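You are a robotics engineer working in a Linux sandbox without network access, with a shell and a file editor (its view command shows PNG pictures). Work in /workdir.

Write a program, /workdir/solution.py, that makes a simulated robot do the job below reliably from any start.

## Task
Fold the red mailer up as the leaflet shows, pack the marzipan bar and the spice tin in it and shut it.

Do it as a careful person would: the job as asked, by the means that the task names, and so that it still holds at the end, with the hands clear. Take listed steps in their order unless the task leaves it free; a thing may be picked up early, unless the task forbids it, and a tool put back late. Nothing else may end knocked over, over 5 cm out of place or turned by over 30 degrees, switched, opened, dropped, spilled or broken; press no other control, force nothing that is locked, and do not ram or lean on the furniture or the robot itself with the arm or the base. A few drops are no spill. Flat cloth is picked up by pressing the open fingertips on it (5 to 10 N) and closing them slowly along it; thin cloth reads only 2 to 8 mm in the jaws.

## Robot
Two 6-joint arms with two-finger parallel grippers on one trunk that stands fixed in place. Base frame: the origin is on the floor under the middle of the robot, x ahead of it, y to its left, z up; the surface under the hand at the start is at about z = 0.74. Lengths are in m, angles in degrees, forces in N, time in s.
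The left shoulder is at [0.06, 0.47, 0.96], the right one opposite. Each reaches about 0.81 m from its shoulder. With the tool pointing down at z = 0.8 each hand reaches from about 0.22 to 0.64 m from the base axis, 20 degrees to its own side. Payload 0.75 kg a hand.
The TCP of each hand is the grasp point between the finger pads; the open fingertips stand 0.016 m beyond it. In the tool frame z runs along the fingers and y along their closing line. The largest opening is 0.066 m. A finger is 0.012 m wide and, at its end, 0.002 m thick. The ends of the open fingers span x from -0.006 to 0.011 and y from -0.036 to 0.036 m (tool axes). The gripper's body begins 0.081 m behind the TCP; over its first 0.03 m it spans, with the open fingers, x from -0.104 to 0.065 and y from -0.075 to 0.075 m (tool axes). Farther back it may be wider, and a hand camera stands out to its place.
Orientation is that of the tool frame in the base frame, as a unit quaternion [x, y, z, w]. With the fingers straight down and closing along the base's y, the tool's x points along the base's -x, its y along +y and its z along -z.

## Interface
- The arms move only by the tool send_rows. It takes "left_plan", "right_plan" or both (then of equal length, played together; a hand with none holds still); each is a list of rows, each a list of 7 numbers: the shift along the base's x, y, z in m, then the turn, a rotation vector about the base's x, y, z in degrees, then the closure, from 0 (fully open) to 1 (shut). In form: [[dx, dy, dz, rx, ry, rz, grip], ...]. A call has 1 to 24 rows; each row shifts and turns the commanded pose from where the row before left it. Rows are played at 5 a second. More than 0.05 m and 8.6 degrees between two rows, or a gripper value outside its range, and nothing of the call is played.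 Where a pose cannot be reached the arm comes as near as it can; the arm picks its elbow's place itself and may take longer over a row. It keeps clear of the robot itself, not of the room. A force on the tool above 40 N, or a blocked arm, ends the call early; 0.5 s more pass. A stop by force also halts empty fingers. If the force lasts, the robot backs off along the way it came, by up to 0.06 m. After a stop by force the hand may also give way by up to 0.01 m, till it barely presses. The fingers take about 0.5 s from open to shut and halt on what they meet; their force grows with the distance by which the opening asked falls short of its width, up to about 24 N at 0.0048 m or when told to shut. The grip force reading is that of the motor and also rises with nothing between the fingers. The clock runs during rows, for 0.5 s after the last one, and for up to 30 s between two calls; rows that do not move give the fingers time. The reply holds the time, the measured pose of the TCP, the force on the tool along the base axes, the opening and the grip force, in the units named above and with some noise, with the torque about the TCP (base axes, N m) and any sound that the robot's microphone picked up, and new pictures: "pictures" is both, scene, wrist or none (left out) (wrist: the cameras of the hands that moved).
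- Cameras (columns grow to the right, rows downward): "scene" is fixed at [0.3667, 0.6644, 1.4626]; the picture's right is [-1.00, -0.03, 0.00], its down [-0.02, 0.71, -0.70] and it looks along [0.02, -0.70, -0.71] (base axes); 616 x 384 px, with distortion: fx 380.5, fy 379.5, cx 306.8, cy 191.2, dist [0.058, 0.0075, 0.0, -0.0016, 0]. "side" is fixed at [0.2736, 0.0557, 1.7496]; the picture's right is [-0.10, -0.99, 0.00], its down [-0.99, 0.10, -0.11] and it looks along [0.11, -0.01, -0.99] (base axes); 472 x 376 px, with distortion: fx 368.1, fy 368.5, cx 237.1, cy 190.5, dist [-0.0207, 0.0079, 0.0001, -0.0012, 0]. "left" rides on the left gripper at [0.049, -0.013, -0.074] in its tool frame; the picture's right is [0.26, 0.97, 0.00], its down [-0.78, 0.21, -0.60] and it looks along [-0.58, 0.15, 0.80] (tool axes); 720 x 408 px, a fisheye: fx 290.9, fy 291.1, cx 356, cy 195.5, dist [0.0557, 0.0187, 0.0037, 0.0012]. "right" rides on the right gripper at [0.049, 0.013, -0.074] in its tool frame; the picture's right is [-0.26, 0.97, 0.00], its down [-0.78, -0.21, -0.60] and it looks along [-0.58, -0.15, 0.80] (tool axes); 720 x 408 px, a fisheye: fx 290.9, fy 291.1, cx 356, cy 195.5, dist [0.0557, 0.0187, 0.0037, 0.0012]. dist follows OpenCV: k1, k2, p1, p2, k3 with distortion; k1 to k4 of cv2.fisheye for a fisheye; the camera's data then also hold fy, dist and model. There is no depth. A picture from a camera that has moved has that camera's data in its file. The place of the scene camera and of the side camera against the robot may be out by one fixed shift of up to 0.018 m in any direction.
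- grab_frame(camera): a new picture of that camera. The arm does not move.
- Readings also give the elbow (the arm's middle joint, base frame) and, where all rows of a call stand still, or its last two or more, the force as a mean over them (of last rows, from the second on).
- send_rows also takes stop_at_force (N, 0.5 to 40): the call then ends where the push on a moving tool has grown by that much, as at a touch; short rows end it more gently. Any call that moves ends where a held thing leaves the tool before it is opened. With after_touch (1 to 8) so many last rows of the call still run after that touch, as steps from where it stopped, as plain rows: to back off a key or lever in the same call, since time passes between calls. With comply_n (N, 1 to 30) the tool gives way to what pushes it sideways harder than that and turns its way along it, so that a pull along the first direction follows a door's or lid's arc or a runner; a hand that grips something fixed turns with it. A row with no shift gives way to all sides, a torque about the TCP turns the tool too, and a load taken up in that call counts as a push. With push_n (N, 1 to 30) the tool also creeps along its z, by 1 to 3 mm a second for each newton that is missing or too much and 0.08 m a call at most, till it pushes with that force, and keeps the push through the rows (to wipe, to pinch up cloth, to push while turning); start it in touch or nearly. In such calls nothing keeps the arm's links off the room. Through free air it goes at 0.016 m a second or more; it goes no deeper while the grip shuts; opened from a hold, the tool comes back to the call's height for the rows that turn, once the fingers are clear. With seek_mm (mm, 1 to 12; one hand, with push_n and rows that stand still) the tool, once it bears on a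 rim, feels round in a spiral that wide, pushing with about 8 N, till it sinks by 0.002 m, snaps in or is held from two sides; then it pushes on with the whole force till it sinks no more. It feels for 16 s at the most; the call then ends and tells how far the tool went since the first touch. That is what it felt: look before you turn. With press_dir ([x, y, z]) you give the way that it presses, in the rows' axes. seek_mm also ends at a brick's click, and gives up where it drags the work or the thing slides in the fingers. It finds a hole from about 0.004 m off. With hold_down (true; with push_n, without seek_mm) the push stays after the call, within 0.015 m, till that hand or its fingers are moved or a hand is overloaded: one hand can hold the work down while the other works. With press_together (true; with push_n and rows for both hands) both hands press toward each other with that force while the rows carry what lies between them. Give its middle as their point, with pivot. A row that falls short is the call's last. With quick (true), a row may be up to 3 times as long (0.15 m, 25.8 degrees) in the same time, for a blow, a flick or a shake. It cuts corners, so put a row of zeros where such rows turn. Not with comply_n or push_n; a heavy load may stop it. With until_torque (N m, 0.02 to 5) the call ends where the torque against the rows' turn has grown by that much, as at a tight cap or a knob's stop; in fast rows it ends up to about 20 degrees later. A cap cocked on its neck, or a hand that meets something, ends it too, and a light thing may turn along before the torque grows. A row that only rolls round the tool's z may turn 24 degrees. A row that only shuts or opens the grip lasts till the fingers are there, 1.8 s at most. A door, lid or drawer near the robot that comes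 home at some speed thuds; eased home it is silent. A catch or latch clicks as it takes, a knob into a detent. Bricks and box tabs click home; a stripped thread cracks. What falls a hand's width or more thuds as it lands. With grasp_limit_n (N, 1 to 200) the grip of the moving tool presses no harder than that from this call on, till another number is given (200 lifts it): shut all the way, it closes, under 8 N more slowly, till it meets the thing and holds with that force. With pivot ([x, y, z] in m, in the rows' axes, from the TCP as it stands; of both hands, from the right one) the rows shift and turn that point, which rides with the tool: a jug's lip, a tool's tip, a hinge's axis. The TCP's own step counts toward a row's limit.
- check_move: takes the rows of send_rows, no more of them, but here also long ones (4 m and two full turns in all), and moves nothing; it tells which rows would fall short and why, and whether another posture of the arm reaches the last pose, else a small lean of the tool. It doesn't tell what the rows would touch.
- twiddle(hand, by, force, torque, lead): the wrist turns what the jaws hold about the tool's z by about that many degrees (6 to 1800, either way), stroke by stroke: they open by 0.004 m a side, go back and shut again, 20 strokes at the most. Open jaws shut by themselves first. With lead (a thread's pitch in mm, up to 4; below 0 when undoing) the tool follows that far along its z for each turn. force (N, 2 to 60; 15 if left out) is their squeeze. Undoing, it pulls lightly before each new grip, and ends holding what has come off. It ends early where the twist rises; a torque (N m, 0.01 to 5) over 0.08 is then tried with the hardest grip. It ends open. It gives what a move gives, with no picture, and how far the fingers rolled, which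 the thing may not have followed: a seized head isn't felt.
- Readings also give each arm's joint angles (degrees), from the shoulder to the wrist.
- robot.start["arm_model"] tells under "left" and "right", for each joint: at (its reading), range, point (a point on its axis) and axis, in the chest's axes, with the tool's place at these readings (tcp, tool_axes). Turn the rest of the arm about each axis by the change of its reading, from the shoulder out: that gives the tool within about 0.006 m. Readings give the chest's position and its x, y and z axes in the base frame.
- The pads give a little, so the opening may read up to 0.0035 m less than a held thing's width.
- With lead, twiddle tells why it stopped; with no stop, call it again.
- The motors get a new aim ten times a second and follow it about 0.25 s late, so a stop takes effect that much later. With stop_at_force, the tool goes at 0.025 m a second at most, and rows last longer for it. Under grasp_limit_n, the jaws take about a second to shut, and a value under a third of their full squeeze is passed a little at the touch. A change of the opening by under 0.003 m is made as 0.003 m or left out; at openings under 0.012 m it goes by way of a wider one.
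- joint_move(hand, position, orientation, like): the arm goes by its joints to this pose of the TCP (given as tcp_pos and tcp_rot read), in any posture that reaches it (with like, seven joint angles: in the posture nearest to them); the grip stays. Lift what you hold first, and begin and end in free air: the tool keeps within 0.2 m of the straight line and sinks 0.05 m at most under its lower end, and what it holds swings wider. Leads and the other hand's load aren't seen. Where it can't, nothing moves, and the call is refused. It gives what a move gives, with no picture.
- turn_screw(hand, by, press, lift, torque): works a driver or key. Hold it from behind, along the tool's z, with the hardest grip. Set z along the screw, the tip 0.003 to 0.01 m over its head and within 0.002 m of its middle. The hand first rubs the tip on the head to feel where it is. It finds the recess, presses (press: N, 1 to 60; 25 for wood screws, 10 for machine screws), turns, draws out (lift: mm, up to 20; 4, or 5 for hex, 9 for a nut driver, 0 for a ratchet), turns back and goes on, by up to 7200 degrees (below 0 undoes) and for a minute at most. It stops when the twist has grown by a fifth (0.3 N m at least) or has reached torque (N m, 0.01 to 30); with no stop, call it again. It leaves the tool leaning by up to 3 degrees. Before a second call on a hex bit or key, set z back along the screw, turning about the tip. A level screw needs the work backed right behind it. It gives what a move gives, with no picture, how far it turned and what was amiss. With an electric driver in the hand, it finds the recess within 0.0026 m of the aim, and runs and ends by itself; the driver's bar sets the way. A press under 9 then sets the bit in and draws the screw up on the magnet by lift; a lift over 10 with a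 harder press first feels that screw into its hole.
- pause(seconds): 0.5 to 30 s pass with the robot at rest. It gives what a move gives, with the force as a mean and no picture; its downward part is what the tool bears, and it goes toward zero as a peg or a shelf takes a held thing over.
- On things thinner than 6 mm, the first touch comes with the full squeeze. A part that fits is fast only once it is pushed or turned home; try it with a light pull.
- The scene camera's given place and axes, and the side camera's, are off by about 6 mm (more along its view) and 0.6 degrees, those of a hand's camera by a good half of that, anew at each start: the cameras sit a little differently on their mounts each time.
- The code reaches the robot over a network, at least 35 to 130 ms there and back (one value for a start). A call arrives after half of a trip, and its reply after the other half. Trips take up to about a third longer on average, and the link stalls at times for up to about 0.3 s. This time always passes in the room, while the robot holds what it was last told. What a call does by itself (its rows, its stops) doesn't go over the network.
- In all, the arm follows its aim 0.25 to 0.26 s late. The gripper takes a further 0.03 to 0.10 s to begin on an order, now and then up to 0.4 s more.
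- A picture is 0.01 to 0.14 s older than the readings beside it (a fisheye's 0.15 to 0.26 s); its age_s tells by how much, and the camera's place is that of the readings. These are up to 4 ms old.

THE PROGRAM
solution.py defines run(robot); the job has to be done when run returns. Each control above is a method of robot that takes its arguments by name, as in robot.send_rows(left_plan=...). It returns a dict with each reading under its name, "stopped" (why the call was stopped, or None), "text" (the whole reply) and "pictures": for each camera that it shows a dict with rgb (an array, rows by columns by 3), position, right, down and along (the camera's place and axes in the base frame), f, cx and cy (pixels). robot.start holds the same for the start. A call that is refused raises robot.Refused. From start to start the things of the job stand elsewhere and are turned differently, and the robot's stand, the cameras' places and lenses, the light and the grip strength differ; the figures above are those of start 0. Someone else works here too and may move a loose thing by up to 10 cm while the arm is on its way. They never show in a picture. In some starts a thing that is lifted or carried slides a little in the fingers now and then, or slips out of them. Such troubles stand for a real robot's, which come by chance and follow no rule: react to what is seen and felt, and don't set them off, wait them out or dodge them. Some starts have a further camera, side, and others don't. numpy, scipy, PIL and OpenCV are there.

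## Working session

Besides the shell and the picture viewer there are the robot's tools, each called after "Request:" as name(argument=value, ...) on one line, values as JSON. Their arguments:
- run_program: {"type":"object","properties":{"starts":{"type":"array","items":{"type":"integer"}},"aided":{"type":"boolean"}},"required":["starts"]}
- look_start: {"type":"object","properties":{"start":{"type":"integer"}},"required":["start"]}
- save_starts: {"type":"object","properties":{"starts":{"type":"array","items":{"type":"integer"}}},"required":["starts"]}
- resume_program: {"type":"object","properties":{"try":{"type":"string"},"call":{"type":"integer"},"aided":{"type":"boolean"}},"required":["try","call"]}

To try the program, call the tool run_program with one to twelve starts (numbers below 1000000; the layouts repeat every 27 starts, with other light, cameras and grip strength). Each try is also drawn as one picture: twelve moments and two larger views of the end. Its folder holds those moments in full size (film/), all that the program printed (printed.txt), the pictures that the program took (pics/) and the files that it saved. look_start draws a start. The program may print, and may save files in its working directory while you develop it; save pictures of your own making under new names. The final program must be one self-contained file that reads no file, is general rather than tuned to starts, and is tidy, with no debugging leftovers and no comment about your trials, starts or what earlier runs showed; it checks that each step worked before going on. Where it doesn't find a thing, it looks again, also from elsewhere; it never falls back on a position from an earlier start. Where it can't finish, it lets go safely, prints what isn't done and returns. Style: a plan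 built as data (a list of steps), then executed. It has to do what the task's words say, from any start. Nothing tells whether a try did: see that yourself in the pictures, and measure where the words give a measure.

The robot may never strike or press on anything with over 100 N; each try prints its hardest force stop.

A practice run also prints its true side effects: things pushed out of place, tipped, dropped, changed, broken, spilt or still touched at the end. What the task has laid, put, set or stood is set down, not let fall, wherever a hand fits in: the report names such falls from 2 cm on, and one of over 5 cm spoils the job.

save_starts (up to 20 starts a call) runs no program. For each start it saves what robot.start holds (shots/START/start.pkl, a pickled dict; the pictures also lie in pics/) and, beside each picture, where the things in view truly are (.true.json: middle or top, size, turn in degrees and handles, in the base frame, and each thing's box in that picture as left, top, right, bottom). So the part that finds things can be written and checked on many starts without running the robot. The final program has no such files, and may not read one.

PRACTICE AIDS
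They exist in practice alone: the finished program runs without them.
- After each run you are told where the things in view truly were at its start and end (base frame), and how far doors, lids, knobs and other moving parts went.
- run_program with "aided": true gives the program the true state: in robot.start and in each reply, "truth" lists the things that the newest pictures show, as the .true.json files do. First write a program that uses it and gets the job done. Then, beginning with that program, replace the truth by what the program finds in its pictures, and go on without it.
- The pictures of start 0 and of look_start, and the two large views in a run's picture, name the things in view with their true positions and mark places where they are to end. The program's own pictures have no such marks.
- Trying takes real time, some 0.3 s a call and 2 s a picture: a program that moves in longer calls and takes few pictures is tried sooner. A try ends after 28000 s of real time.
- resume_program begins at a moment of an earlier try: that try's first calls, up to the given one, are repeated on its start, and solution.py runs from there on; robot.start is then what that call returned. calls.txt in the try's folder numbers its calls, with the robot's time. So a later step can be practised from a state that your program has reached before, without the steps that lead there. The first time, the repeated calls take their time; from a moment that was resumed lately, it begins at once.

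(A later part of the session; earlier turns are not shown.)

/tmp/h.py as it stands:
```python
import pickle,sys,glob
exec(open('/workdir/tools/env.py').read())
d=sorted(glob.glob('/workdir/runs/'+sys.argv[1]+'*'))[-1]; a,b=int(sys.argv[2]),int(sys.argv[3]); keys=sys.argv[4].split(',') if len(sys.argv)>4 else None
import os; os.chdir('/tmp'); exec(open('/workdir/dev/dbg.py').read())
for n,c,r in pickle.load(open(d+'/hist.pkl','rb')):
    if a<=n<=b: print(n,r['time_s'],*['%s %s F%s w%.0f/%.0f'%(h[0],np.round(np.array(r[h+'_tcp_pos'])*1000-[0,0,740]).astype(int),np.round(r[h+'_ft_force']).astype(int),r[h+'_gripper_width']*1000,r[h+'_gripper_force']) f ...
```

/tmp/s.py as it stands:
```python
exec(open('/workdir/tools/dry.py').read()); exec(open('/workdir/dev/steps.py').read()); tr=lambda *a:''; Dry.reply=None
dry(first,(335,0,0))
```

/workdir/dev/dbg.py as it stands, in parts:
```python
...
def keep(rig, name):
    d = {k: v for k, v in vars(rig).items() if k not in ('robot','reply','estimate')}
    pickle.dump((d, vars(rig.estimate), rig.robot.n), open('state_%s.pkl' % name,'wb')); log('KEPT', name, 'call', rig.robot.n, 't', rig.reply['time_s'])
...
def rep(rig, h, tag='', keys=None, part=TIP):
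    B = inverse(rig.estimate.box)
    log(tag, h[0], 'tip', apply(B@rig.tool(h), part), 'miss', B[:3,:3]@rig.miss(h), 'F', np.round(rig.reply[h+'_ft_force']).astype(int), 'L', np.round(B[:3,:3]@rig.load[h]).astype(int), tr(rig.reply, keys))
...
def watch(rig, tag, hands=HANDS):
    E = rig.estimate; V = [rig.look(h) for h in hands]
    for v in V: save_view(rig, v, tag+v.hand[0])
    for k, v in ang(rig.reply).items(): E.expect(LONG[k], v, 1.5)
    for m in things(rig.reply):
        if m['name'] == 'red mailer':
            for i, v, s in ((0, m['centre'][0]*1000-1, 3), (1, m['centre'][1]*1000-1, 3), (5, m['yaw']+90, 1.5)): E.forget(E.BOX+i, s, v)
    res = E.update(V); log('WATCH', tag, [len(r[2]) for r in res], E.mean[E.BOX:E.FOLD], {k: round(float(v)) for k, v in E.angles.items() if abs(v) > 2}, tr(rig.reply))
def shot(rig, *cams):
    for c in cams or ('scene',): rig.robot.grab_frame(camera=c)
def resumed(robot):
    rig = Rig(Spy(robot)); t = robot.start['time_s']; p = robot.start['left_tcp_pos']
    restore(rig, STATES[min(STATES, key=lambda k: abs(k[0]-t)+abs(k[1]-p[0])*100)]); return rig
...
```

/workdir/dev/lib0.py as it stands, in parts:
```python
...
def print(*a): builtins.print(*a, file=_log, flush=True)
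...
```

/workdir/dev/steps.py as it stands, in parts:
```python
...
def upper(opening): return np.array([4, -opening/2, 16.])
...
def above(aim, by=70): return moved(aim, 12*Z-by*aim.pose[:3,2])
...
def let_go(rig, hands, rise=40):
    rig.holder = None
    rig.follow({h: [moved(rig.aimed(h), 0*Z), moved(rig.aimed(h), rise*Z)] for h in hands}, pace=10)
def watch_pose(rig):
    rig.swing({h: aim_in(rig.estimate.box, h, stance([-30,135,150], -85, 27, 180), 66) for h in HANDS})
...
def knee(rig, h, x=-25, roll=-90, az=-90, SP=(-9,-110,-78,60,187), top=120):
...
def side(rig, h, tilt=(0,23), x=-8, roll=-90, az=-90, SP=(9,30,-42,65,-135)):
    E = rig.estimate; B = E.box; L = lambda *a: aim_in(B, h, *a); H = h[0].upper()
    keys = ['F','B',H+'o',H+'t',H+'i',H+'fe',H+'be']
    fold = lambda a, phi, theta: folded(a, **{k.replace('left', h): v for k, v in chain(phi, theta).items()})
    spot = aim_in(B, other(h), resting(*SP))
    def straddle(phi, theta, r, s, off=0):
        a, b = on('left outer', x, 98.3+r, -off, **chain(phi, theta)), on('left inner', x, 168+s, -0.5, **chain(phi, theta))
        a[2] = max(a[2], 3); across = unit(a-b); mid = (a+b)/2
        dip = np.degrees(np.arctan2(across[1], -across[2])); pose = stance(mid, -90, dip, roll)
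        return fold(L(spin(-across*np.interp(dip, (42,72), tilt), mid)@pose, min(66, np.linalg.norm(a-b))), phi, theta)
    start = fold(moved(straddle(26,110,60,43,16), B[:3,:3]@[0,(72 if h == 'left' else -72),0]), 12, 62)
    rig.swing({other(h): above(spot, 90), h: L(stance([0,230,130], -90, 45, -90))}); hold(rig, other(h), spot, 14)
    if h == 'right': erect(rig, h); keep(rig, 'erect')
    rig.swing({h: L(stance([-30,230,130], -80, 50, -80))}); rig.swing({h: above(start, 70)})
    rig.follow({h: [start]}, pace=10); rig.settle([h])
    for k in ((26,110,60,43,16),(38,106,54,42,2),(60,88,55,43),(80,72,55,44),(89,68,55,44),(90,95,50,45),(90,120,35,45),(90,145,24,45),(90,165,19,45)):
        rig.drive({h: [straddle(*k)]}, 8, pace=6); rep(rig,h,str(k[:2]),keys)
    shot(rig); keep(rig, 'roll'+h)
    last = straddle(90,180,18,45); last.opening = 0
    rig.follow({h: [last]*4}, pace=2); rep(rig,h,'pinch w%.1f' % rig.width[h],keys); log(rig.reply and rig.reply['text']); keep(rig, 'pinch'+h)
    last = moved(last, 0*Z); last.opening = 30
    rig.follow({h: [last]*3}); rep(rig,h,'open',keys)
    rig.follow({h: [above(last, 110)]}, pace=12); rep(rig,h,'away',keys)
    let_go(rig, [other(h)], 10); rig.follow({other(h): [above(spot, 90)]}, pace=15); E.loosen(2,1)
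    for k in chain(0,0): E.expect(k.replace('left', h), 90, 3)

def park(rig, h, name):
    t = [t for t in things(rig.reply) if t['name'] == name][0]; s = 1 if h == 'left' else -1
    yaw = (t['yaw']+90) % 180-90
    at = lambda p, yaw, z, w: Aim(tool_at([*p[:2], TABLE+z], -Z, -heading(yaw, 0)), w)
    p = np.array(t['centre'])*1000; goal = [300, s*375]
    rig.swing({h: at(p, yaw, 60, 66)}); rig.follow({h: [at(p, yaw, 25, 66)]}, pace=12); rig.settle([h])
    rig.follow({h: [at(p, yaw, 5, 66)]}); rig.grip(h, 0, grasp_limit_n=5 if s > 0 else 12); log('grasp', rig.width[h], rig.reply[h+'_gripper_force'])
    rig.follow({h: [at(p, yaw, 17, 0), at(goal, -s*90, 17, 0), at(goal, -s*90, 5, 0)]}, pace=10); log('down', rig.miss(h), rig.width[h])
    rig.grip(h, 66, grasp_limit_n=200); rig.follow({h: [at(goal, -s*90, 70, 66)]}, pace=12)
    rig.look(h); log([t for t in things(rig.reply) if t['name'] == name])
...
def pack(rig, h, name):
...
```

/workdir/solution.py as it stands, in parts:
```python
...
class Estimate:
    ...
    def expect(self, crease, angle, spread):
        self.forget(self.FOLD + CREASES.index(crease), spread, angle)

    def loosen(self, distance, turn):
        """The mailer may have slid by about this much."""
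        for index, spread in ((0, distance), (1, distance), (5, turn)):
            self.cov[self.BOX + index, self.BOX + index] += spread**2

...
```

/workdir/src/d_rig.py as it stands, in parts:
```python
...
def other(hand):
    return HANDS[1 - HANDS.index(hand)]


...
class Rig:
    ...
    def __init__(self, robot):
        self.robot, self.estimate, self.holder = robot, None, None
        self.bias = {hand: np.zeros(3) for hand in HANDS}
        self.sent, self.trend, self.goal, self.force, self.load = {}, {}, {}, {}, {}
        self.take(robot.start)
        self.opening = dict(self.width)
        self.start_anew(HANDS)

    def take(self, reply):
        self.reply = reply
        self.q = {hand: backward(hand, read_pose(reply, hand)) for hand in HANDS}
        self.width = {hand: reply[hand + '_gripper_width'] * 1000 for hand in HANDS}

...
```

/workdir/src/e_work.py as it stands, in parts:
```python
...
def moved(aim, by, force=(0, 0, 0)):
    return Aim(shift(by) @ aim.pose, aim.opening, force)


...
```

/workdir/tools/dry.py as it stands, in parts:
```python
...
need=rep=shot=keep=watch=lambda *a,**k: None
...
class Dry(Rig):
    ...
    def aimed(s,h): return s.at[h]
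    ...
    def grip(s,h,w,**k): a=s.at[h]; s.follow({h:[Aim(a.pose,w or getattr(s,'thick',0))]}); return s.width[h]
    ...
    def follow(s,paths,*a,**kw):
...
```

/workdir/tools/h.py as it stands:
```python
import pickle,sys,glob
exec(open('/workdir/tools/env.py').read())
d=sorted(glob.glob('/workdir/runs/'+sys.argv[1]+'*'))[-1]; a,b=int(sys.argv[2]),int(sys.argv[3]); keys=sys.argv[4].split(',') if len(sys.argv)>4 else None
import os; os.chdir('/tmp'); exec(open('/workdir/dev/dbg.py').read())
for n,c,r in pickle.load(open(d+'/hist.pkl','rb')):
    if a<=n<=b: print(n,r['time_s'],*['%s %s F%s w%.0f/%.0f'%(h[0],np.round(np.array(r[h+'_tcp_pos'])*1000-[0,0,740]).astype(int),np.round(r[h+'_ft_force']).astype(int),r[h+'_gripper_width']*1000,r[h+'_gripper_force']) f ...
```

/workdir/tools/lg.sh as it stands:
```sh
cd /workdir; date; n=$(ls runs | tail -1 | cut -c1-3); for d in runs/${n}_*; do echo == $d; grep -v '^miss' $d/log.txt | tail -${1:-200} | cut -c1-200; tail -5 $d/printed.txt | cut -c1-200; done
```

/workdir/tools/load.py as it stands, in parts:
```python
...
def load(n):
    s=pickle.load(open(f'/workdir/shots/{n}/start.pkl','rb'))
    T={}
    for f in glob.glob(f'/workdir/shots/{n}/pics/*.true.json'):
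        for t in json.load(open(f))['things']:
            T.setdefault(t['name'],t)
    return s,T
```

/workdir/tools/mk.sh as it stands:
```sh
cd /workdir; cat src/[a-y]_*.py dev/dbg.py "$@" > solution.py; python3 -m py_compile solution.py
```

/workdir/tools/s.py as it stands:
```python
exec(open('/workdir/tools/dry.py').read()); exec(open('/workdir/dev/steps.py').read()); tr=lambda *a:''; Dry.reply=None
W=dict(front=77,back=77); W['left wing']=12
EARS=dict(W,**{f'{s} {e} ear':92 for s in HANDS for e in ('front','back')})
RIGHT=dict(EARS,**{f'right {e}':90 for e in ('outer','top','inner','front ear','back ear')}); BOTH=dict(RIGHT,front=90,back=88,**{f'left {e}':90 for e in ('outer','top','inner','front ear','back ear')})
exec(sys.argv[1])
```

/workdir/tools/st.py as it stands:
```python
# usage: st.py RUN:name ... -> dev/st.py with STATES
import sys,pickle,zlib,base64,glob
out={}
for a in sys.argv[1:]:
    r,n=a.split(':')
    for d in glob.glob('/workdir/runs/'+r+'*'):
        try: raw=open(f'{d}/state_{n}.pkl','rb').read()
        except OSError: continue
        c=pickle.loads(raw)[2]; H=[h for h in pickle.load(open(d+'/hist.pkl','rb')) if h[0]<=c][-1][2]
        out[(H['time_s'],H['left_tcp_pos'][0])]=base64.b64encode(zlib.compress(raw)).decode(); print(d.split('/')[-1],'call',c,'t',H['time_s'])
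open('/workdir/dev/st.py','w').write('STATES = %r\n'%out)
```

Request:
resume_program(try="041_start5", call=411, aided=true)

```text
start 5: the program ran to its end; ended at 769 s after 21 calls; force stops 0; side effects: none; picture: runs/043_start5/film.png
truly, at the start (base frame, m): red mailer middle [0.318, -0.026, 0.741], turned -97.0 degrees; marzipan bar middle [0.429, 0.366, 0.749], turned -18.0 degrees; red mailer inside top [0.322, -0.026, 0.743], turned -97.0 degrees; spice tin middle [0.493, -0.297, 0.749], turned 163.0 degrees; red mailer left wall top middle [0.337, 0.138, 0.741], turned to 0.0 degrees (shut 90.0, open 0.0); red mailer left outer wall middle [0.333, 0.103, 0.741], turned to -0.0 degrees (shut 90.0, open 0.0); red mailer left inner wall middle [0.341, 0.172, 0.741], turned to 0.0 degrees (shut 90.0, open 0.0); red mailer left front ear middle [0.246, 0.104, 0.741], turned to -0.0 degrees (shut 90.0, open 0.0); red mailer left back ear middle [0.418, 0.083, 0.741], turned to 0.0 degrees (shut 90.0, open 0.0); red mailer front wall middle [0.231, -0.015, 0.741], turned to 0.0 degrees (shut 90.0, open 0.0); red mailer back wall middle [0.405, -0.036, 0.741], turned to -0.0 degrees (shut 90.0, open 0.0); red mailer left lid wing middle [0.504, 0.063, 0.741], turned to 0.0 degrees (shut 90.0, open 0.0); red mailer right outer wall middle [0.302, -0.155, 0.741], turned to -0.0 degrees (shut 90.0, open 0.0); red mailer right wall top middle [0.298, -0.189, 0.741], turned to 0.0 degrees (shut 90.0, open 0.0); red mailer right inner wall middle [0.294, -0.223, 0.741], turned to 0.0 degrees (shut 90.0, open 0.0); red mailer right back ear middle [0.389, -0.155, 0.741], turned to 0.0 degrees (shut 90.0, open 0.0)
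truly, at the end (base frame, m): red mailer middle [0.425, 0.006, 0.741], turned -87.0 degrees; marzipan bar middle [0.298, 0.378, 0.749], turned -89.0 degrees; red mailer inside top [0.429, 0.006, 0.743], turned -87.0 degrees; spice tin middle [0.304, -0.377, 0.749], turned -91.0 degrees; red mailer left inner wall middle [0.42, 0.114, 0.81], turned to 46.8 degrees (shut 90.0, open 0.0); red mailer left wall top middle [0.418, 0.143, 0.793], turned to 56.8 degrees (shut 90.0, open 0.0); red mailer left lid wing middle [0.482, 0.118, 0.86], turned to 13.9 degrees (shut 90.0, open 0.0); red mailer right wall top middle [0.429, -0.09, 0.806], turned to 69.8 degrees (shut 90.0, open 0.0); red mailer right lid wing middle [0.497, -0.102, 0.859], turned to -1.1 degrees (shut 90.0, open 0.0); red mailer right front ear middle [0.395, -0.091, 0.774], turned to 89.5 degrees (shut 90.0, open 0.0); red mailer right outer wall middle [0.429, -0.093, 0.773], turned to 89.7 degrees (shut 90.0, open 0.0); red mailer left front ear middle [0.386, 0.095, 0.774], turned to 99.4 degrees (shut 90.0, open 0.0); red mailer left outer wall middle [0.419, 0.124, 0.766], turned to 50.4 degrees (shut 90.0, open 0.0); red mailer right inner wall middle [0.429, -0.085, 0.776], turned to 107.0 degrees (shut 90.0, open 0.0); red mailer right back ear middle [0.463, -0.088, 0.774], turned to 89.5 degrees (shut 90.0, open 0.0); red mailer left back ear middle [0.455, 0.099, 0.774], turned to 97.3 degrees (shut 90.0, open 0.0)
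truly, parts that move: red mailer left wall top turns from 90 (shut) to 0 (open) degrees: 0 at the start, 0 to 98.6 on the way, 56.8 at the end; red mailer left outer wall turns from 90 (shut) to 0 (open) degrees: -0 at the start, -0 to 90.8 on the way, 50.4 at the end; red mailer left inner wall turns from 90 (shut) to 0 (open) degrees: 0 at the start, -0.1 to 81 on the way, 46.8 at the end; red mailer left front ear turns from 90 (shut) to 0 (open) degrees: -0 at the start, -0 to 100.1 on the way, 99.4 at the end; red mailer left back ear turns from 90 (shut) to 0 (open) degrees: 0 at the start, 0 to 99.1 on the way, 97.3 at the end; red mailer front wall turns from 90 (shut) to 0 (open) degrees: 0 at the start, 0 to 84.9 on the way, 84.9 at the end; red mailer back wall turns from 90 (shut) to 0 (open) degrees: -0 at the start, -0 to 87.6 on the way, 85 at the end; red mailer left lid wing turns from 90 (shut) to 0 (open) degrees: 0 at the start, 0 to 20.7 on the way, 13.9 at the end
```

```bash
cd /workdir && bash tools/lg.sh 60
```

```text
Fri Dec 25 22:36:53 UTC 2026
== runs/043_start5
axis [39.1 1.8 -92.0] [39.1 1.8 -92.0]
pinch w20.8 f7.5 l tip [-8.9 88.0 22.5] miss [-0.9 -6.7 2.3] F [7 -11 -6] L [0 0 0] (423,4,741 y3 t0) F=84.1 B=84.1 Lo=89.0 Lt=87.4 Li=77.8
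push 6 w20.8 l tip [-9.0 88.1 22.5] miss [-1.0 -6.6 2.3] F [9 -11 1] L [0 0 0] (423,4,741 y3 t0) F=84.1 B=84.1 Lo=89.0 Lt=87.0 Li=78.4
held l tip [-9.4 88.5 22.5] miss [-1.4 -6.2 2.3] F [6 -9 2] L [0 0 0] (423,4,741 y3 t0) F=84.1 B=84.1 Lo=89.0 Lt=85.7 Li=80.2
eased l tip [-9.3 88.6 22.5] miss [-1.3 -6.1 2.3] F [6 -10 -4] L [0 0 0] (423,4,741 y3 t0) F=84.1 B=84.1 Lo=89.0 Lt=85.2 Li=81.0
open l tip [-9.6 88.9 22.6] miss [-1.6 -5.8 2.4] F [-1 3 -1] L [0 0 0] (423,4,741 y3 t0) F=84.1 B=84.1 Lo=88.7 Lt=83.0 Li=78.3
away l tip [-48.3 89.4 132.0] miss [2.7 -3.2 -1.4] F [1 -2 -6] L [0 0 0] (423,4,741 y3 t0) F=84.1 B=84.1 Lt=56.8 Li=46.8
WATCH left [41, 44] [423.7 5.7 740.0 0.0 -0.0 2.7] {'front': 84, 'back': 88, 'left front ear': 88, 'left back ear': 88, 'left outer': 52, 'left top': 57, 'left inner': 47, 'left wing': 14, 'right fron
seat 5 l tip [-5.5 79.7 68.8] miss [-0.5 -3.3 -0.2] F [-6 3 11] L [0 0 0] (425,6,741 y3 t0) F=84.1 B=84.2 Lo=51.9 Lt=64.9 Li=52.7 Rt=69.8
seat 10 l tip [-5.3 78.8 68.3] miss [-0.3 -4.2 -0.7] F [-4 1 18] L [0 0 0] (425,6,741 y3 t0) F=84.3 B=84.3 Lo=52.8 Lt=61.4 Li=56.5 Rt=69.8
seat 15 l tip [-5.1 78.0 67.4] miss [-0.1 -5.0 -1.6] F [-4 0 22] L [0 0 0] (425,6,741 y3 t0) F=84.6 B=84.6 Lo=53.9 Lt=57.6 Li=60.6 Rt=69.8
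held l tip [-5.1 77.9 67.1] miss [-0.1 -5.1 -1.9] F [-3 0 22] L [0 0 0] (425,6,741 y3 t0) F=84.9 B=85.0 Lo=54.3 Lt=56.0 Li=62.5 Rt=69.8
rest l tip [-4.7 81.9 117.1] miss [0.3 -1.1 -1.9] F [8 -4 -8] L [0 0 0] (425,6,741 y3 t0) Lo=50.4 Lt=56.8 Li=46.8 Ro=89.7 Rt=69.8 Ri=107.0
WATCH seated [41, 46] [423.9 5.9 740.0 0.0 -0.0 2.9] {'front': 84, 'back': 88, 'left front ear': 99, 'left back ear': 97, 'left outer': 52, 'left top': 57, 'left inner': 47, 'left wing': 14, 'right fr
KEPT seated call 432 t 768.3
```

```bash
cd /workdir
cat > dev/x4.py <<'E'
def run(robot):
    rig = resumed(robot); h = 'left'; keys = ['F','B','Lo','Lt','Li']
    a = rig.aimed(h); B = rig.estimate.box
    last = moved(a, B[:3,:3]@[0,5.7,0]); last.opening = 0
    st = lambda t: rep(rig,h,t+' w%.1f f%.1f' % (rig.width[h], rig.reply['left_gripper_force']),keys)
    rig.follow({h: [last]*3}); st('pinch')
    for lim in (12, 7, 4, 2):
        rig.grip(h, 0, grasp_limit_n=lim); st('limit %d' % lim)
        rig.take(rig.robot.pause(seconds=1.5)); st('  wait')
    rig.grip(h, 0, grasp_limit_n=8); st('limit 8')
    for f in (8,14,20):
        rig.follow({h: [moved(last, 0*Z, -f*Z)]*3}); st('push %d' % f)
    rig.take(rig.robot.pause(seconds=3)); st('held')
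    rig.follow({h: [moved(last, 0*Z)]*2}); st('eased')
    rig.grip(h, 30, grasp_limit_n=200); st('open'); last.opening = 30
    rig.follow({h: [above(last, 110)]}, pace=12); st('away')
    rig.take(rig.robot.pause(seconds=10)); st('later')
    shot(rig, 'left', 'right', 'scene')
E
bash tools/mk.sh dev/st.py dev/steps.py dev/x4.py
```

```text
(no output)
```

Request:
resume_program(try="041_start5", call=411, aided=true)

```text
start 5: the program ran to its end; ended at 763 s after 21 calls; force stops 0; side effects: gift mailer is still touched; gift mailer right inner is still touched; picture: runs/044_start5/film.png
truly, at the start (base frame, m): red mailer middle [0.318, -0.026, 0.741], turned -97.0 degrees; marzipan bar middle [0.429, 0.366, 0.749], turned -18.0 degrees; red mailer inside top [0.322, -0.026, 0.743], turned -97.0 degrees; spice tin middle [0.493, -0.297, 0.749], turned 163.0 degrees; red mailer left wall top middle [0.337, 0.138, 0.741], turned to 0.0 degrees (shut 90.0, open 0.0); red mailer left outer wall middle [0.333, 0.103, 0.741], turned to -0.0 degrees (shut 90.0, open 0.0); red mailer left inner wall middle [0.341, 0.172, 0.741], turned to 0.0 degrees (shut 90.0, open 0.0); red mailer left front ear middle [0.246, 0.104, 0.741], turned to -0.0 degrees (shut 90.0, open 0.0); red mailer left back ear middle [0.418, 0.083, 0.741], turned to 0.0 degrees (shut 90.0, open 0.0); red mailer front wall middle [0.231, -0.015, 0.741], turned to 0.0 degrees (shut 90.0, open 0.0); red mailer back wall middle [0.405, -0.036, 0.741], turned to -0.0 degrees (shut 90.0, open 0.0); red mailer left lid wing middle [0.504, 0.063, 0.741], turned to 0.0 degrees (shut 90.0, open 0.0); red mailer right outer wall middle [0.302, -0.155, 0.741], turned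 to -0.0 degrees (shut 90.0, open 0.0); red mailer right wall top middle [0.298, -0.189, 0.741], turned to 0.0 degrees (shut 90.0, open 0.0); red mailer right inner wall middle [0.294, -0.223, 0.741], turned to 0.0 degrees (shut 90.0, open 0.0); red mailer right back ear middle [0.389, -0.155, 0.741], turned to 0.0 degrees (shut 90.0, open 0.0)
truly, at the end (base frame, m): red mailer middle [0.423, 0.004, 0.741], turned -87.0 degrees; marzipan bar middle [0.298, 0.378, 0.749], turned -89.0 degrees; red mailer inside top [0.427, 0.005, 0.743], turned -87.0 degrees; spice tin middle [0.304, -0.377, 0.749], turned -91.0 degrees; red mailer right inner wall middle [0.427, -0.071, 0.784], turned to 74.5 degrees (shut 90.0, open 0.0); red mailer right outer wall middle [0.428, -0.096, 0.773], turned to 86.6 degrees (shut 90.0, open 0.0); red mailer right back ear middle [0.46, -0.089, 0.773], turned to 89.2 degrees (shut 90.0, open 0.0); red mailer back wall middle [0.481, 0.007, 0.773], turned to 87.8 degrees (shut 90.0, open 0.0); red mailer front wall middle [0.365, 0.002, 0.773], turned to 86.9 degrees (shut 90.0, open 0.0); red mailer right wall top middle [0.428, -0.094, 0.806], turned to 68.0 degrees (shut 90.0, open 0.0); red mailer left wall top middle [0.418, 0.099, 0.805], turned to 81.9 degrees (shut 90.0, open 0.0); red mailer left lid wing middle [0.474, 0.117, 0.86], turned to 13.9 degrees (shut 90.0, open 0.0); red mailer left front ear middle [0.385, 0.098, 0.773], turned to 89.5 degrees (shut 90.0, open 0.0); red mailer lid middle [0.485, 0.007, 0.859], turned to -0.8 degrees (shut 90.0, open 0.0); red mailer left inner wall middle [0.419, 0.096, 0.774], turned to 97.3 degrees (shut 90.0, open 0.0); red mailer left outer wall middle [0.418, 0.103, 0.773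], turned to 89.6 degrees (shut 90.0, open 0.0)
truly, parts that move: red mailer left wall top turns from 90 (shut) to 0 (open) degrees: 0 at the start, 0 to 90.5 on the way, 81.9 at the end; red mailer left outer wall turns from 90 (shut) to 0 (open) degrees: -0 at the start, -0 to 90.3 on the way, 89.6 at the end; red mailer left inner wall turns from 90 (shut) to 0 (open) degrees: 0 at the start, 0 to 109.9 on the way, 97.3 at the end; red mailer left front ear turns from 90 (shut) to 0 (open) degrees: -0 at the start, -0 to 89.9 on the way, 89.5 at the end; red mailer left back ear turns from 90 (shut) to 0 (open) degrees: 0 at the start, 0 to 0 on the way, 0 at the end; red mailer front wall turns from 90 (shut) to 0 (open) degrees: 0 at the start, 0 to 86.9 on the way, 86.9 at the end; red mailer back wall turns from 90 (shut) to 0 (open) degrees: -0 at the start, -0 to 87.8 on the way, 87.8 at the end; red mailer left lid wing turns from 90 (shut) to 0 (open) degrees: 0 at the start, 0 to 13.9 on the way, 13.9 at the end
```

```bash
cd /workdir && bash tools/lg.sh 60
```

```text
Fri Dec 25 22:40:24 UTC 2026
== runs/044_start5
pinch w8.3 f23.1 l tip [-8.6 93.2 23.1] miss [-0.6 -1.5 2.9] F [1 -2 0] L [0 0 0] (423,4,741 y3 t0) F=84.1 B=84.1 Lo=90.1 Lt=70.2 Li=109.9
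limit 12 w8.3 f23.0 l tip [-8.6 93.3 23.2] miss [-0.6 -1.4 3.0] F [-1 -1 0] L [0 0 0] (423,4,741 y3 t0) F=84.1 B=84.1 Lo=90.0 Lt=70.4 Li=109.7
  wait w8.3 f23.0 l tip [-8.7 93.3 23.2] miss [-0.7 -1.4 3.0] F [-1 -1 -1] L [0 0 0] (423,4,741 y3 t0) F=84.1 B=84.1 Lo=90.0 Lt=70.4 Li=109.7
limit 7 w8.3 f23.1 l tip [-8.7 93.3 23.2] miss [-0.7 -1.4 3.0] F [0 -2 -1] L [0 0 0] (423,4,741 y3 t0) F=84.1 B=84.1 Lo=90.0 Lt=70.4 Li=109.7
  wait w8.3 f23.1 l tip [-8.7 93.3 23.2] miss [-0.7 -1.4 3.0] F [0 0 0] L [0 0 0] (423,4,741 y3 t0) F=84.1 B=84.1 Lo=90.0 Lt=70.4 Li=109.7
limit 4 w8.3 f22.6 l tip [-8.7 93.3 23.2] miss [-0.7 -1.4 3.0] F [0 -1 -1] L [0 0 0] (423,4,741 y3 t0) F=84.1 B=84.1 Lo=90.0 Lt=70.4 Li=109.7
  wait w8.3 f22.4 l tip [-8.7 93.3 23.2] miss [-0.7 -1.4 3.0] F [0 -1 0] L [0 0 0] (423,4,741 y3 t0) F=84.1 B=84.1 Lo=90.0 Lt=70.4 Li=109.7
limit 2 w8.3 f22.6 l tip [-8.7 93.3 23.2] miss [-0.7 -1.4 3.0] F [0 0 -1] L [0 0 0] (423,4,741 y3 t0) F=84.1 B=84.1 Lo=90.0 Lt=70.4 Li=109.7
  wait w8.3 f22.7 l tip [-8.7 93.3 23.2] miss [-0.7 -1.4 3.0] F [1 -1 -1] L [0 0 0] (423,4,741 y3 t0) F=84.1 B=84.1 Lo=90.0 Lt=70.4 Li=109.7
limit 8 w8.3 f22.8 l tip [-8.7 93.3 23.2] miss [-0.7 -1.4 3.0] F [0 -1 0] L [0 0 0] (423,4,741 y3 t0) F=84.1 B=84.1 Lo=90.0 Lt=70.4 Li=109.7
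push 8 w8.3 f22.9 l tip [-8.5 93.0 23.0] miss [-0.5 -1.7 2.8] F [-8 9 23] L [0 0 0] (423,4,741 y3 t0) F=84.1 B=84.1 Lo=90.3 Lt=70.8 Li=109.2
   TEXT heard: click, click
push 14 w9.2 f9.1 l tip [-10.0 93.4 12.8] miss [-2.0 -1.2 -7.4] F [-2 1 11] L [0 0 0] (423,4,741 y3 t0) F=84.5 B=84.5 Lo=90.0 Lt=81.8 Li=98.5
push 20 w9.2 f9.4 l tip [-9.9 93.5 10.5] miss [-1.9 -1.2 -9.7] F [7 -9 16] L [0 0 0] (423,4,741 y3 t0) F=86.4 B=87.2 Lo=89.7 Lt=81.9 Li=98.4
held w8.9 f8.1 l tip [-10.1 93.6 9.5] miss [-2.1 -1.1 -10.7] F [5 -9 15] L [0 0 0] (423,4,741 y3 t0) F=86.3 B=87.2 Lo=89.7 Lt=81.9 Li=98.4
eased w8.9 f8.2 l tip [-10.7 93.7 9.6] miss [-2.7 -1.0 -10.5] F [-4 4 -5] L [0 0 0] (423,4,742 y3 t0) F=86.3 B=87.2 Lo=89.6 Lt=81.9 Li=98.4
open w30.0 f0.0 l tip [-10.7 94.1 9.8] miss [-2.7 -0.6 -10.4] F [-4 5 2] L [0 0 0] (423,4,741 y3 t0) F=86.4 B=87.4 Lo=89.6 Lt=81.9 Li=97.3
away w30.0 f0.0 l tip [-48.8 89.8 132.8] miss [2.2 -2.8 -0.6] F [0 -1 -8] L [0 0 0] (423,4,741 y3 t0) F=86.6 B=87.6 Lo=89.6 Lt=81.9 Li=97.3
later w30.0 f0.1 l tip [-48.3 88.2 137.0] miss [2.6 -4.5 3.6] F [1 -3 -3] L [0 0 0] (423,4,741 y3 t0) F=86.9 B=87.8 Lo=89.6 Lt=81.9 Li=97.3
```

```bash
cd /workdir
python3 - <<'E'
import pickle
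H=pickle.load(open('runs/044_start5/hist.pkl','rb'))
ks=set(H[0][2])
for n,c,r in H:
    print(n,[ (k,r[k]) for k in r if k not in ks], end=' ')
print(sorted(ks))
E
python3 tools/h.py 044_start5 412 430 Ro,Rt,Ri | cut -c1-170; cat tools/check.py | head -70
```

```text
412 [] 413 [] 414 [] 415 [] 416 [] 417 [] 418 [] 419 [] 420 [] 421 [] 422 [] 423 [('heard', 'click, click')] 424 [] 425 [] 426 [] 427 [] 428 [] 429 [] ['chest axes', 'chest position', "left joints allow a turn about the tool's z of", 'left_elbow', 'left_ft_force', 'left_gripper_force', 'left_gripper_width', 'left_joint angles', 'left_mean force', 'left_tcp_pos', 'left_tcp_rot', 'left_torque', "right joints allow a turn about the tool's z of", 'right_elbow', 'right_ft_force', 'right_gripper_force', 'right_gripper_width', 'right_joint angles', 'right_mean force', 'right_tcp_pos', 'right_tcp_rot', 'right_torque', 'stopped', 'time_s', 'truth']
412 725.5 l [408 104 40] F[1 -2 0] w8/23 r [428 -36 20] F[0 2 20] w0/22 (423,4,741 y3 t0) Ro=89.7 Rt=69.7 Ri=107.7
413 726.5 l [408 104 40] F[-1 -1 0] w8/23 r [428 -36 20] F[0 0 20] w0/22 (423,4,741 y3 t0) Ro=89.7 Rt=69.7 Ri=107.7
414 728.6 l [408 104 40] F[-1 -1 -1] w8/23 r [428 -36 20] F[0 1 20] w0/23 (423,4,741 y3 t0) Ro=89.7 Rt=69.7 Ri=107.6
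415 729.6 l [408 104 40] F[0 -2 -1] w8/23 r [428 -36 20] F[0 1 20] w0/22 (423,4,741 y3 t0) Ro=89.7 Rt=69.7 Ri=107.6
416 731.7 l [408 104 40] F[0 0 0] w8/23 r [428 -36 20] F[2 0 20] w0/23 (423,4,741 y3 t0) Ro=89.7 Rt=69.7 Ri=107.6
417 732.7 l [408 104 40] F[0 -1 -1] w8/23 r [428 -36 20] F[1 0 20] w0/22 (423,4,741 y3 t0) Ro=89.7 Rt=69.7 Ri=107.6
418 734.8 l [408 104 40] F[0 -1 0] w8/22 r [428 -36 20] F[0 2 19] w0/22 (423,4,741 y3 t0) Ro=89.7 Rt=69.7 Ri=107.6
419 735.9 l [408 104 40] F[0 0 -1] w8/23 r [428 -36 20] F[0 1 19] w0/23 (423,4,741 y3 t0) Ro=89.7 Rt=69.7 Ri=107.6
420 738.0 l [408 104 40] F[1 -1 -1] w8/23 r [428 -36 20] F[1 1 20] w0/22 (423,4,741 y3 t0) Ro=89.7 Rt=69.7 Ri=107.5
421 739.0 l [408 104 40] F[0 -1 0] w8/23 r [428 -36 20] F[0 2 19] w0/23 (423,4,741 y3 t0) Ro=89.7 Rt=69.7 Ri=107.5
422 740.2 l [408 104 40] F[-8 9 23] w8/23 r [428 -36 20] F[1 2 18] w0/22 (423,4,741 y3 t0) Ro=89.7 Rt=69.7 Ri=107.5
423 741.4 l [406 104 30] F[-2 1 11] w9/9 r [428 -36 20] F[0 1 19] w0/23 (423,4,741 y3 t0) Ro=89.7 Rt=69.7 Ri=107.5
424 742.6 l [406 104 27] F[7 -9 16] w9/9 r [428 -36 20] F[0 0 21] w0/23 (423,4,741 y3 t0) Ro=86.6 Rt=67.9 Ri=74.7
425 746.2 l [406 104 26] F[5 -9 15] w9/8 r [428 -36 20] F[1 1 19] w0/22 (423,4,741 y3 t0) Ro=86.6 Rt=67.9 Ri=74.7
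426 747.2 l [406 104 26] F[-4 4 -5] w9/8 r [428 -36 20] F[1 1 21] w0/22 (423,4,742 y3 t0) Ro=86.6 Rt=67.9 Ri=74.6
427 748.8 l [406 104 27] F[-4 5 2] w30/0 r [428 -36 20] F[0 1 20] w0/22 (423,4,741 y3 t0) Ro=86.6 Rt=67.9 Ri=74.6
428 751.8 l [367 99 149] F[0 -1 -8] w30/0 r [428 -36 20] F[1 0 20] w0/23 (423,4,741 y3 t0) Ro=86.6 Rt=68.0 Ri=74.5
429 762.4 l [368 97 153] F[1 -3 -3] w30/0 r [428 -36 20] F[0 1 20] w0/23 (423,4,741 y3 t0) Ro=86.6 Rt=68.0 Ri=74.5
exec(open('/workdir/tools/env.py').read())
from scipy.spatial import cKDTree
def hull(lo, hi, step):
    """lo/hi: (z, x0, x1, y0, y1) -> surface points, faces"""
    P=[]; n=max(2,int(abs(hi[0]-lo[0])/step)+1)
    for i,t in enumerate(np.linspace(0,1,n)):
        z,x0,x1,y0,y1=np.array(lo)*(1-t)+np.array(hi)*t
        xs=np.linspace(x0,x1,max(2,int(abs(x1-x0)/step)+1)); ys=np.linspace(y0,y1,max(2,int(abs(y1-y0)/step)+1))
        P+=[(x,y,z) for a,x in enumerate(xs) for b,y in enumerate(ys) if i in (0,n-1) or a in (0,len(xs)-1) or b in (0,len(ys)-1)]
    c=lambda s:[(s[1],s[3],s[0]),(s[2],s[3],s[0]),(s[2],s[4],s[0]),(s[1],s[4],s[0])]
    A,B=c(lo),c(hi)
    return np.array(P), np.array([A,B]+[[A[i],A[(i+1)%4],B[(i+1)%4],B[i]] for i in range(4)],float)
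_H={}
def hand_parts(hand,w):
    key=(hand,round(w))
    if key not in _H:
        cy=-13 if hand=='left' else 13; w=w/2; D={}
        for s,n in ((1,'+'),(-1,'-')):
            D['tip'+n]=hull((16,-1,9.3,s*w,s*(w+1.5)),(6,-5,11,s*(w+.5),s*(w+5.5)),2)
            D['fing'+n]=hull((6,-5,11,s*(w+.5),s*(w+5.5)),(-55,-30,25,s*(w+4),s*(w+27)),3)
            D['base'+n]=hull((-55,-30,25,s*(w+4),s*(w+27)),(-81,-25,25,s*(w+4),s*(w+30)),4)
        D['rail']=hull((-81,-30,30,-75,75),(-120,-30,30,-75,75),4); D['eye']=hull((-70,30,65,cy-16,cy+16),(-105,30,65,cy-16,cy+16),4)
        D['d405']=hull((-85,-104,-55,-21,21),(-140,-104,-30,-21,21),4); D['wrist']=hull((-120,-35,35,-35,35),(-225,-35,35,-35,35),6)
        _H[key]=D
    return _H[key]
def gaps(box,angles,aims,extra={}):
    poses={n:inverse(box@p) for n,p in fold_up(angles).items()}; out={}; W={}
    for h,a in aims.items():
        W[h]={k:apply(a.pose,v[0]) for k,v in hand_parts(h,a.opening).items()}
        q=backward(h,a.pose); pts=forward(h,q)[2]; d=unit(pts[3]-pts[2]); e1=unit(np.cross(d,Z)); e2=np.cross(d,e1)
        W[h]['arm']=np.array([pts[3]-d*t+28*(e1*cos(b)+e2*sin(b)) for t in range(0,300,15) for b in range(0,360,45)])
        for k,P in W[h].items():
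            out[h[0],k,'table']=P[:,2].min()-TABLE; out[h[0],k,'platform']=np.maximum(P[:,0]-203,P[:,2]-832).min()
            L=apply(inverse(extra.get('leaflet',shift([645,0,740]))),P); out[h[0],k,'leaflet']=np.max([-(L[:,0]*cos(20)-L[:,2]*sin(20)),abs(L[:,1])-170,L[:,2]-240],0).min()
            for n,p in PANELS.items(): out[h[0],k,n]=(apply(poses[n],P)@p.normals.T-p.limits).max(1).min()
    if len(W)==2: out['hands','','']=cKDTree(np.vstack(list(W['left'].values()))).query(np.vstack(list(W['right'].values()))[::3])[0].min()-15
    return out
def short(n): return ''.join(w[0].upper() if w in HANDS else w[:2] for w in n.split()) if ' ' in n else n
def report(tag,box,angles,aims,limit=5,extra={},quiet=False):
    g=gaps(box,angles,aims,extra); s=tag
    for h,a in aims.items():
        d=np.linalg.norm(a.pose[:3,3]-WRIST*a.pose[:3,2]-SHOULDER[h]); q=backward(h,a.pose)
        s+=' | %s %d%s %s'%(h[0],d,'!!' if d>590 or q[4]<12 or q[4]>120 or abs(q[5])>168 or abs(q[3])>168 or q[1]>79 else '',' '.join('%d'%x for x in q[[1,3,4,5]]))
    t=' '.join('%s:%s/%s=%d'%(k[0],k[1],short(k[2]),round(v+15*(k[0]=='hands'))) for k,v in g.items() if v<(limit if not k[1].startswith('fing') else 0.5) and (not k[1].startswith('tip') or v<-1 and k[2]!='table' and 0))
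    if t or '!!' in s or not quiet: print(s,'|',t)
def render(box,angles,aims,az=-140,el=30,scale=1.15,size=(400,330),tag=''):
    F=[]
    for n,p in fold_up(angles).items(): F.append((apply(box@p,np.c_[PANELS[n].corners,np.full(len(PANELS[n].corners),1.4)]),(70,70,220)))
    for h,a in aims.items():
        for k,v in hand_parts(h,a.opening).items(): F+=[(apply(a.pose,f),(90,200,90) if k=='eye' else (200,160,100) if h=='left' else (150,150,150)) for f in v[1]]
    look=-heading(az,-el); r=unit(np.cross(look,Z)); d=np.cross(look,r); c=apply(box,[0,0,70]); im=np.full((size[1],size[0],3),255,np.uint8); zb=np.full(im.shape[:2],1e9)
    yy,xx=np.mgrid[:size[1],:size[0]]; scale*=0.7
    for P,col in F:
        U=np.c_[(P-c)@r*scale+size[0]/2,(P-c)@d*scale+size[1]/2]; m=np.zeros(zb.shape,np.uint8); I=np.round(U).astype(np.int32); cv2.fillPoly(m,[I],1); cv2.polylines(m,[I],True,2)
        k=np.linalg.lstsq(np.c_[U,np.ones(len(U))],(P-c)@look,rcond=None)[0]; z=np.clip(k[0]*xx+k[1]*yy+k[2],((P-c)@look).min(),((P-c)@look).max()); v=(m>0)&(z<zb+0.3)
        n=unit(np.cross(P[1]-P[0],P[2]-P[1])); im[v]=np.array(col)*(0.6+0.4*abs(n@unit([.3,.5,.8]))); im[v&(m==2)]=0; zb[v]=z[v]
    cv2.putText(im,tag,(4,16),0,0.5,(0,0,0),1); return im
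def sided(h,pose): return pose if h=='left' else MIRROR@pose@MIRROR
def posed(point,az,dip,roll,part=TIP): return tool_at(point,heading(az,dip),spin(heading(az,dip)*roll)[:3,:3]@heading(az,dip+90),part)
def margin(box,angles,aims,ignore=(),who=None):
    g=gaps(box,angles,aims); m={}
    for k,v in g.items():
        if who and k[0] not in (who[0],'hands'): continue
        if k[1][:3] in ('tip','fin') and (k[2] in ('table','floor') or k[2] in ignore or (k[1][:3],k[2]) in ignore): continue
        m[k]=v-(6 if k[2] in ('platform','leaflet') else 0)
    for h,a in aims.items():
        if who and h!=who: continue
        q=backward(h,a.pose); m[h,'joints','']=min((592-np.linalg.norm(a.pose[:3,3]-WRIST*a.pose[:3,2]-SHOULDER[h]))/2,q[4]-8,125-q[4],172-abs(q[3]),172-abs(q[5]),(78-q[1])*2)
    return m
def best(f,bounds,who=None,ignore=(),n=250,seed=0,cap=14,start=None,extra=lambda p:0):
```

```bash
cd /workdir && python3 - <<'E'
s=open('src/d_rig.py').read()
s=s.replace("self.robot, self.estimate, self.holder = robot, None, None","self.robot, self.estimate, self.holder, self.clicks = robot, None, None, 0")
s=s.replace("        self.reply = reply\n","        self.reply = reply\n        self.clicks += reply.get('heard', '').count('click')\n")
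open('src/d_rig.py','w').write(s)
s=open('dev/steps.py').read()
a=s.index("    last = straddle(90,180,18,45); last.opening = 0"); b=s.index("def park(")
s=s[:a]+"""    last = straddle(90,180,18,45); last.opening = 0; lock(rig, h, last, spot)
def lock(rig, h, last, spot):
    E = rig.estimate; H = h[0].upper(); keys = ['F','B',H+'o',H+'t',H+'i']
    st = lambda t: rig.reply and rep(rig,h,t+' w%.1f f%.1f' % (rig.width[h], rig.reply[h+'_gripper_force']),keys)
    rig.clicks = 0; last = moved(last, 0*Z)
    for opening in (7, 5, 0):
        last.opening = opening; rig.follow({h: [last]*3}); st('pinch')
        for f in (7,12,17):
            rig.follow({h: [moved(last, 0*Z, -f*Z)]*3}); st('push %d' % f)
            if rig.clicks: break
        rig.follow({h: [last]*2}); st('eased')
        if rig.clicks or not rig.reply: break
    rig.grip(h, 30); st('open'); last.opening = 30
    rig.follow({h: [above(last, 110)]}, pace=12); st('away')
    let_go(rig, [other(h)], 10); rig.follow({other(h): [above(spot, 90)]}, pace=15); E.loosen(2,1)
    for k, v in (('outer',90),('top',82),('inner',98)): E.expect(h+' '+k, v, 2)

"""+s[b:]
open('dev/steps.py','w').write(s)
E
cat dev/x5.py | head -30; cat dev/x6.py; grep -n "def run" -A14 runs/041_start5/solution.py runs/042_start5/solution.py 2>/dev/null| cut -c1-220; ls runs/042_start5 | head -30
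```

```text
def true_box(rig):
    E = rig.estimate; m = [t for t in things(rig.reply) if t['name']=='red mailer'][0]
    return np.array([m['centre'][0]*1000, m['centre'][1]*1000, m['yaw']+90])
def trial(rig, h='right', y=-56, roll=90, variants=((78,13,0),(78,16,0),(78,10,0))):
    E = rig.estimate
    spot = aim_in(E.box, other(h), resting(20,-y,-82,45,-102))
    rig.swing({other(h): above(spot)}); t0 = true_box(rig); e0 = E.mean[[E.BOX,E.BOX+1,E.BOX+5]].copy()
    hold(rig, other(h), spot, 17)
    for dip, push, down in variants:
        E.mean[[E.BOX,E.BOX+1,E.BOX+5]] = e0+true_box(rig)-t0
        frame = E.box@sided(h, shift([-56.5,y,0])@spin(Z*90)); width = 62.6
        at = lambda y, z, f=(0,0,0), x=0: aim_in(frame, h, stance([x,y,z], -90, dip, roll, 15), 30, f)
        tip = lambda: apply(sided(h, inverse(frame)@rig.tool(h)), TIP-Y*15*np.sign(roll))
        rig.swing({h: at(width+8, 30)}); rig.follow({h: [at(width+4, 6)]}, pace=10); rig.settle([h])
        rig.follow({h: [at(width+2.5, 0.5), at(width+2.5, 0.5, (0,0,-1.5))]}, pace=3); z0 = tip()[2]
        rig.follow({h: [at(width, z0, (0,-push,0))]*3}, pace=1.5)
        if down: rig.follow({h: [at(width, z0, (0,-push,-down))]*2}, pace=1.5)
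        x, r = tip()[:2]; log('VAR', dip, push, down, 'z0 %.1f' % z0, 'seat', tip(), np.round(rig.reply[h+'_ft_force']), tr(rig.reply, ['F']))
        out = []
        for a in (2, 6, 11, 16, 22, 29, 36):
            rig.drive({h: [at(r*cos(a), z0+r*sin(a), push*np.array([0,-cos(a),-sin(a)])+min(4,a*0.4)*np.array([0,-sin(a),cos(a)]), x)]}, 7, pace=4)
            t = tip(); out.append('(%.1f %.1f %.1f F%.1f)' % (t[0]-x, np.hypot(t[1], t[2]-z0)-r, t[2]-z0, ang(rig.reply or {}).get('F', -99))+str(np.round(frame[:3,:3].T@rig.load[h]).astype(int)))
            if np.hypot(t[1], t[2]-z0)-r < -8: break
        log('   ', *out)
        rig.follow({h: [at(r+3, z0+38), at(r+10, z0+40)]}, pace=6); log('    rest', tr(rig.reply, ['F']))
        if ang(rig.reply or {}).get('F', 0) > 0.5:
            rig.follow({h: [at(r-10, 40), at(r-10, 3), at(r-10, 3, (0,0,-8)), at(r-10, 25)]}, pace=6)
def run(robot): trial(resumed(robot))
def run(robot):
    rig = resumed(robot); B = rig.estimate.box; L = lambda *a: aim_in(B, 'left', *a); R = lambda *a: aim_in(B, 'right', *a)
    rig.swing({'left': L(stance([0,200,100], -90, 60))})
    for dip, roll in ((45,-45),(45,0),(60,-60),(45,-70)):
        hold = R(resting(0, 20, -85, dip, roll)); rig.swing({'right': moved(hold, 15*Z)})
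        for f in (16, 24):
            try: press_down(rig, {'right': hold}, f)
            except Trouble as e: log(e)
            rep(rig, 'right', 'press %d %d %d' % (dip, roll, f), ['B']); let_go(rig, ['right'], 12); log('    up', tr(rig.reply, ['B']))
    hold = R(resting(0, 0, -85, 45, -45)); rig.swing({'right': moved(hold, 15*Z)}); press_down(rig, {'right': hold}, 20)
    a = L(resting(0, 130, -85, 55, -45)); rig.swing({'left': moved(a, 15*Z)}); press_down(rig, {'left': a}, 4)
    for f in (2, 4, 6, 8):
        rig.follow({'left': [moved(a, 0*Z, [0, -f, -4])]*2}); rep(rig, 'left', 'slide %d' % f, ['B'])
    let_go(rig, ['left'], 15); let_go(rig, ['right'], 12); press_down(rig, {'right': hold}, 15)
    for f in (2, 4, 6, 8):
        rig.follow({'right': [moved(hold, 0*Z, [-0.7*f, 0.7*f, -15])]*2}); rep(rig, 'right', 'drag %d' % f, ['B'])
runs/041_start5/solution.py:967:def run(robot):
runs/041_start5/solution.py-968-    rig = resumed(robot)
runs/041_start5/solution.py-969-    knee(rig, 'left'); watch_pose(rig); watch(rig, 'kneeleft'); keep(rig, 'kneeleft'); side(rig, 'left'); watch_pose(rig); watch(rig, 'left'); keep(rig, 'left'); shot(rig, 'scene', 'side')
--
runs/042_start5/solution.py:1003:def run(robot):
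runs/042_start5/solution.py-1004-    rig = resumed(robot)
runs/042_start5/solution.py-1005-    seat(rig, HANDS); watch_pose(rig); watch(rig, 'seated'); keep(rig, 'seated')
runs/042_start5/solution.py-1006-    pack(rig,'right','spice tin'); keep(rig, 'tin'); pack(rig,'left','marzipan bar'); watch_pose(rig); watch(rig, 'packed'); keep(rig, 'packed')
calls.txt
film
film.png
hist.pkl
log.txt
pics
printed.txt
solution.py
state_packed.pkl
state_seated.pkl
state_tin.pkl
view_428_seatedl.pkl
view_428_seatedr.pkl
view_436_item.pkl
view_445_held.pkl
view_457_item.pkl
view_465_held.pkl
view_473_packedl.pkl
view_473_packedr.pkl
```

```bash
cd /workdir && cat > dev/x4.py <<'E'
def run(robot):
    rig = resumed(robot); B = rig.estimate.box
    lock(rig, 'right', moved(rig.aimed('right'), B[:3,:3]@[0,-5.7,0]), moved(rig.aimed('left'), 0*Z)); need(rig, 'Rt', 78)
    watch_pose(rig); watch(rig, 'right'); keep(rig, 'right')
    knee(rig, 'left'); watch_pose(rig); watch(rig, 'kneeleft'); keep(rig, 'kneeleft'); side(rig, 'left'); watch_pose(rig); watch(rig, 'left'); keep(rig, 'left'); need(rig, 'Lt', 78)
    pack(rig,'right','spice tin'); keep(rig, 'tin'); pack(rig,'left','marzipan bar'); watch_pose(rig); watch(rig, 'packed'); keep(rig, 'packed'); shot(rig, 'scene', 'side')
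E
python3 tools/st.py 039_start5:rollright; bash tools/mk.sh dev/st.py dev/steps.py dev/x4.py; python3 tools/s.py "dry(side,(412,0,0),dict(RIGHT,**chain(15,65)),h='left')"
```

```text
039_start5 call 338 t 607.1
r:rail/front 4..4 4-37
hands:/ -4..5 18/90/107/13-20/90/102/62
l:fing/Lou -1..0 20/90/102/62-34
l:fing/Lin -1..-1 21-34
```

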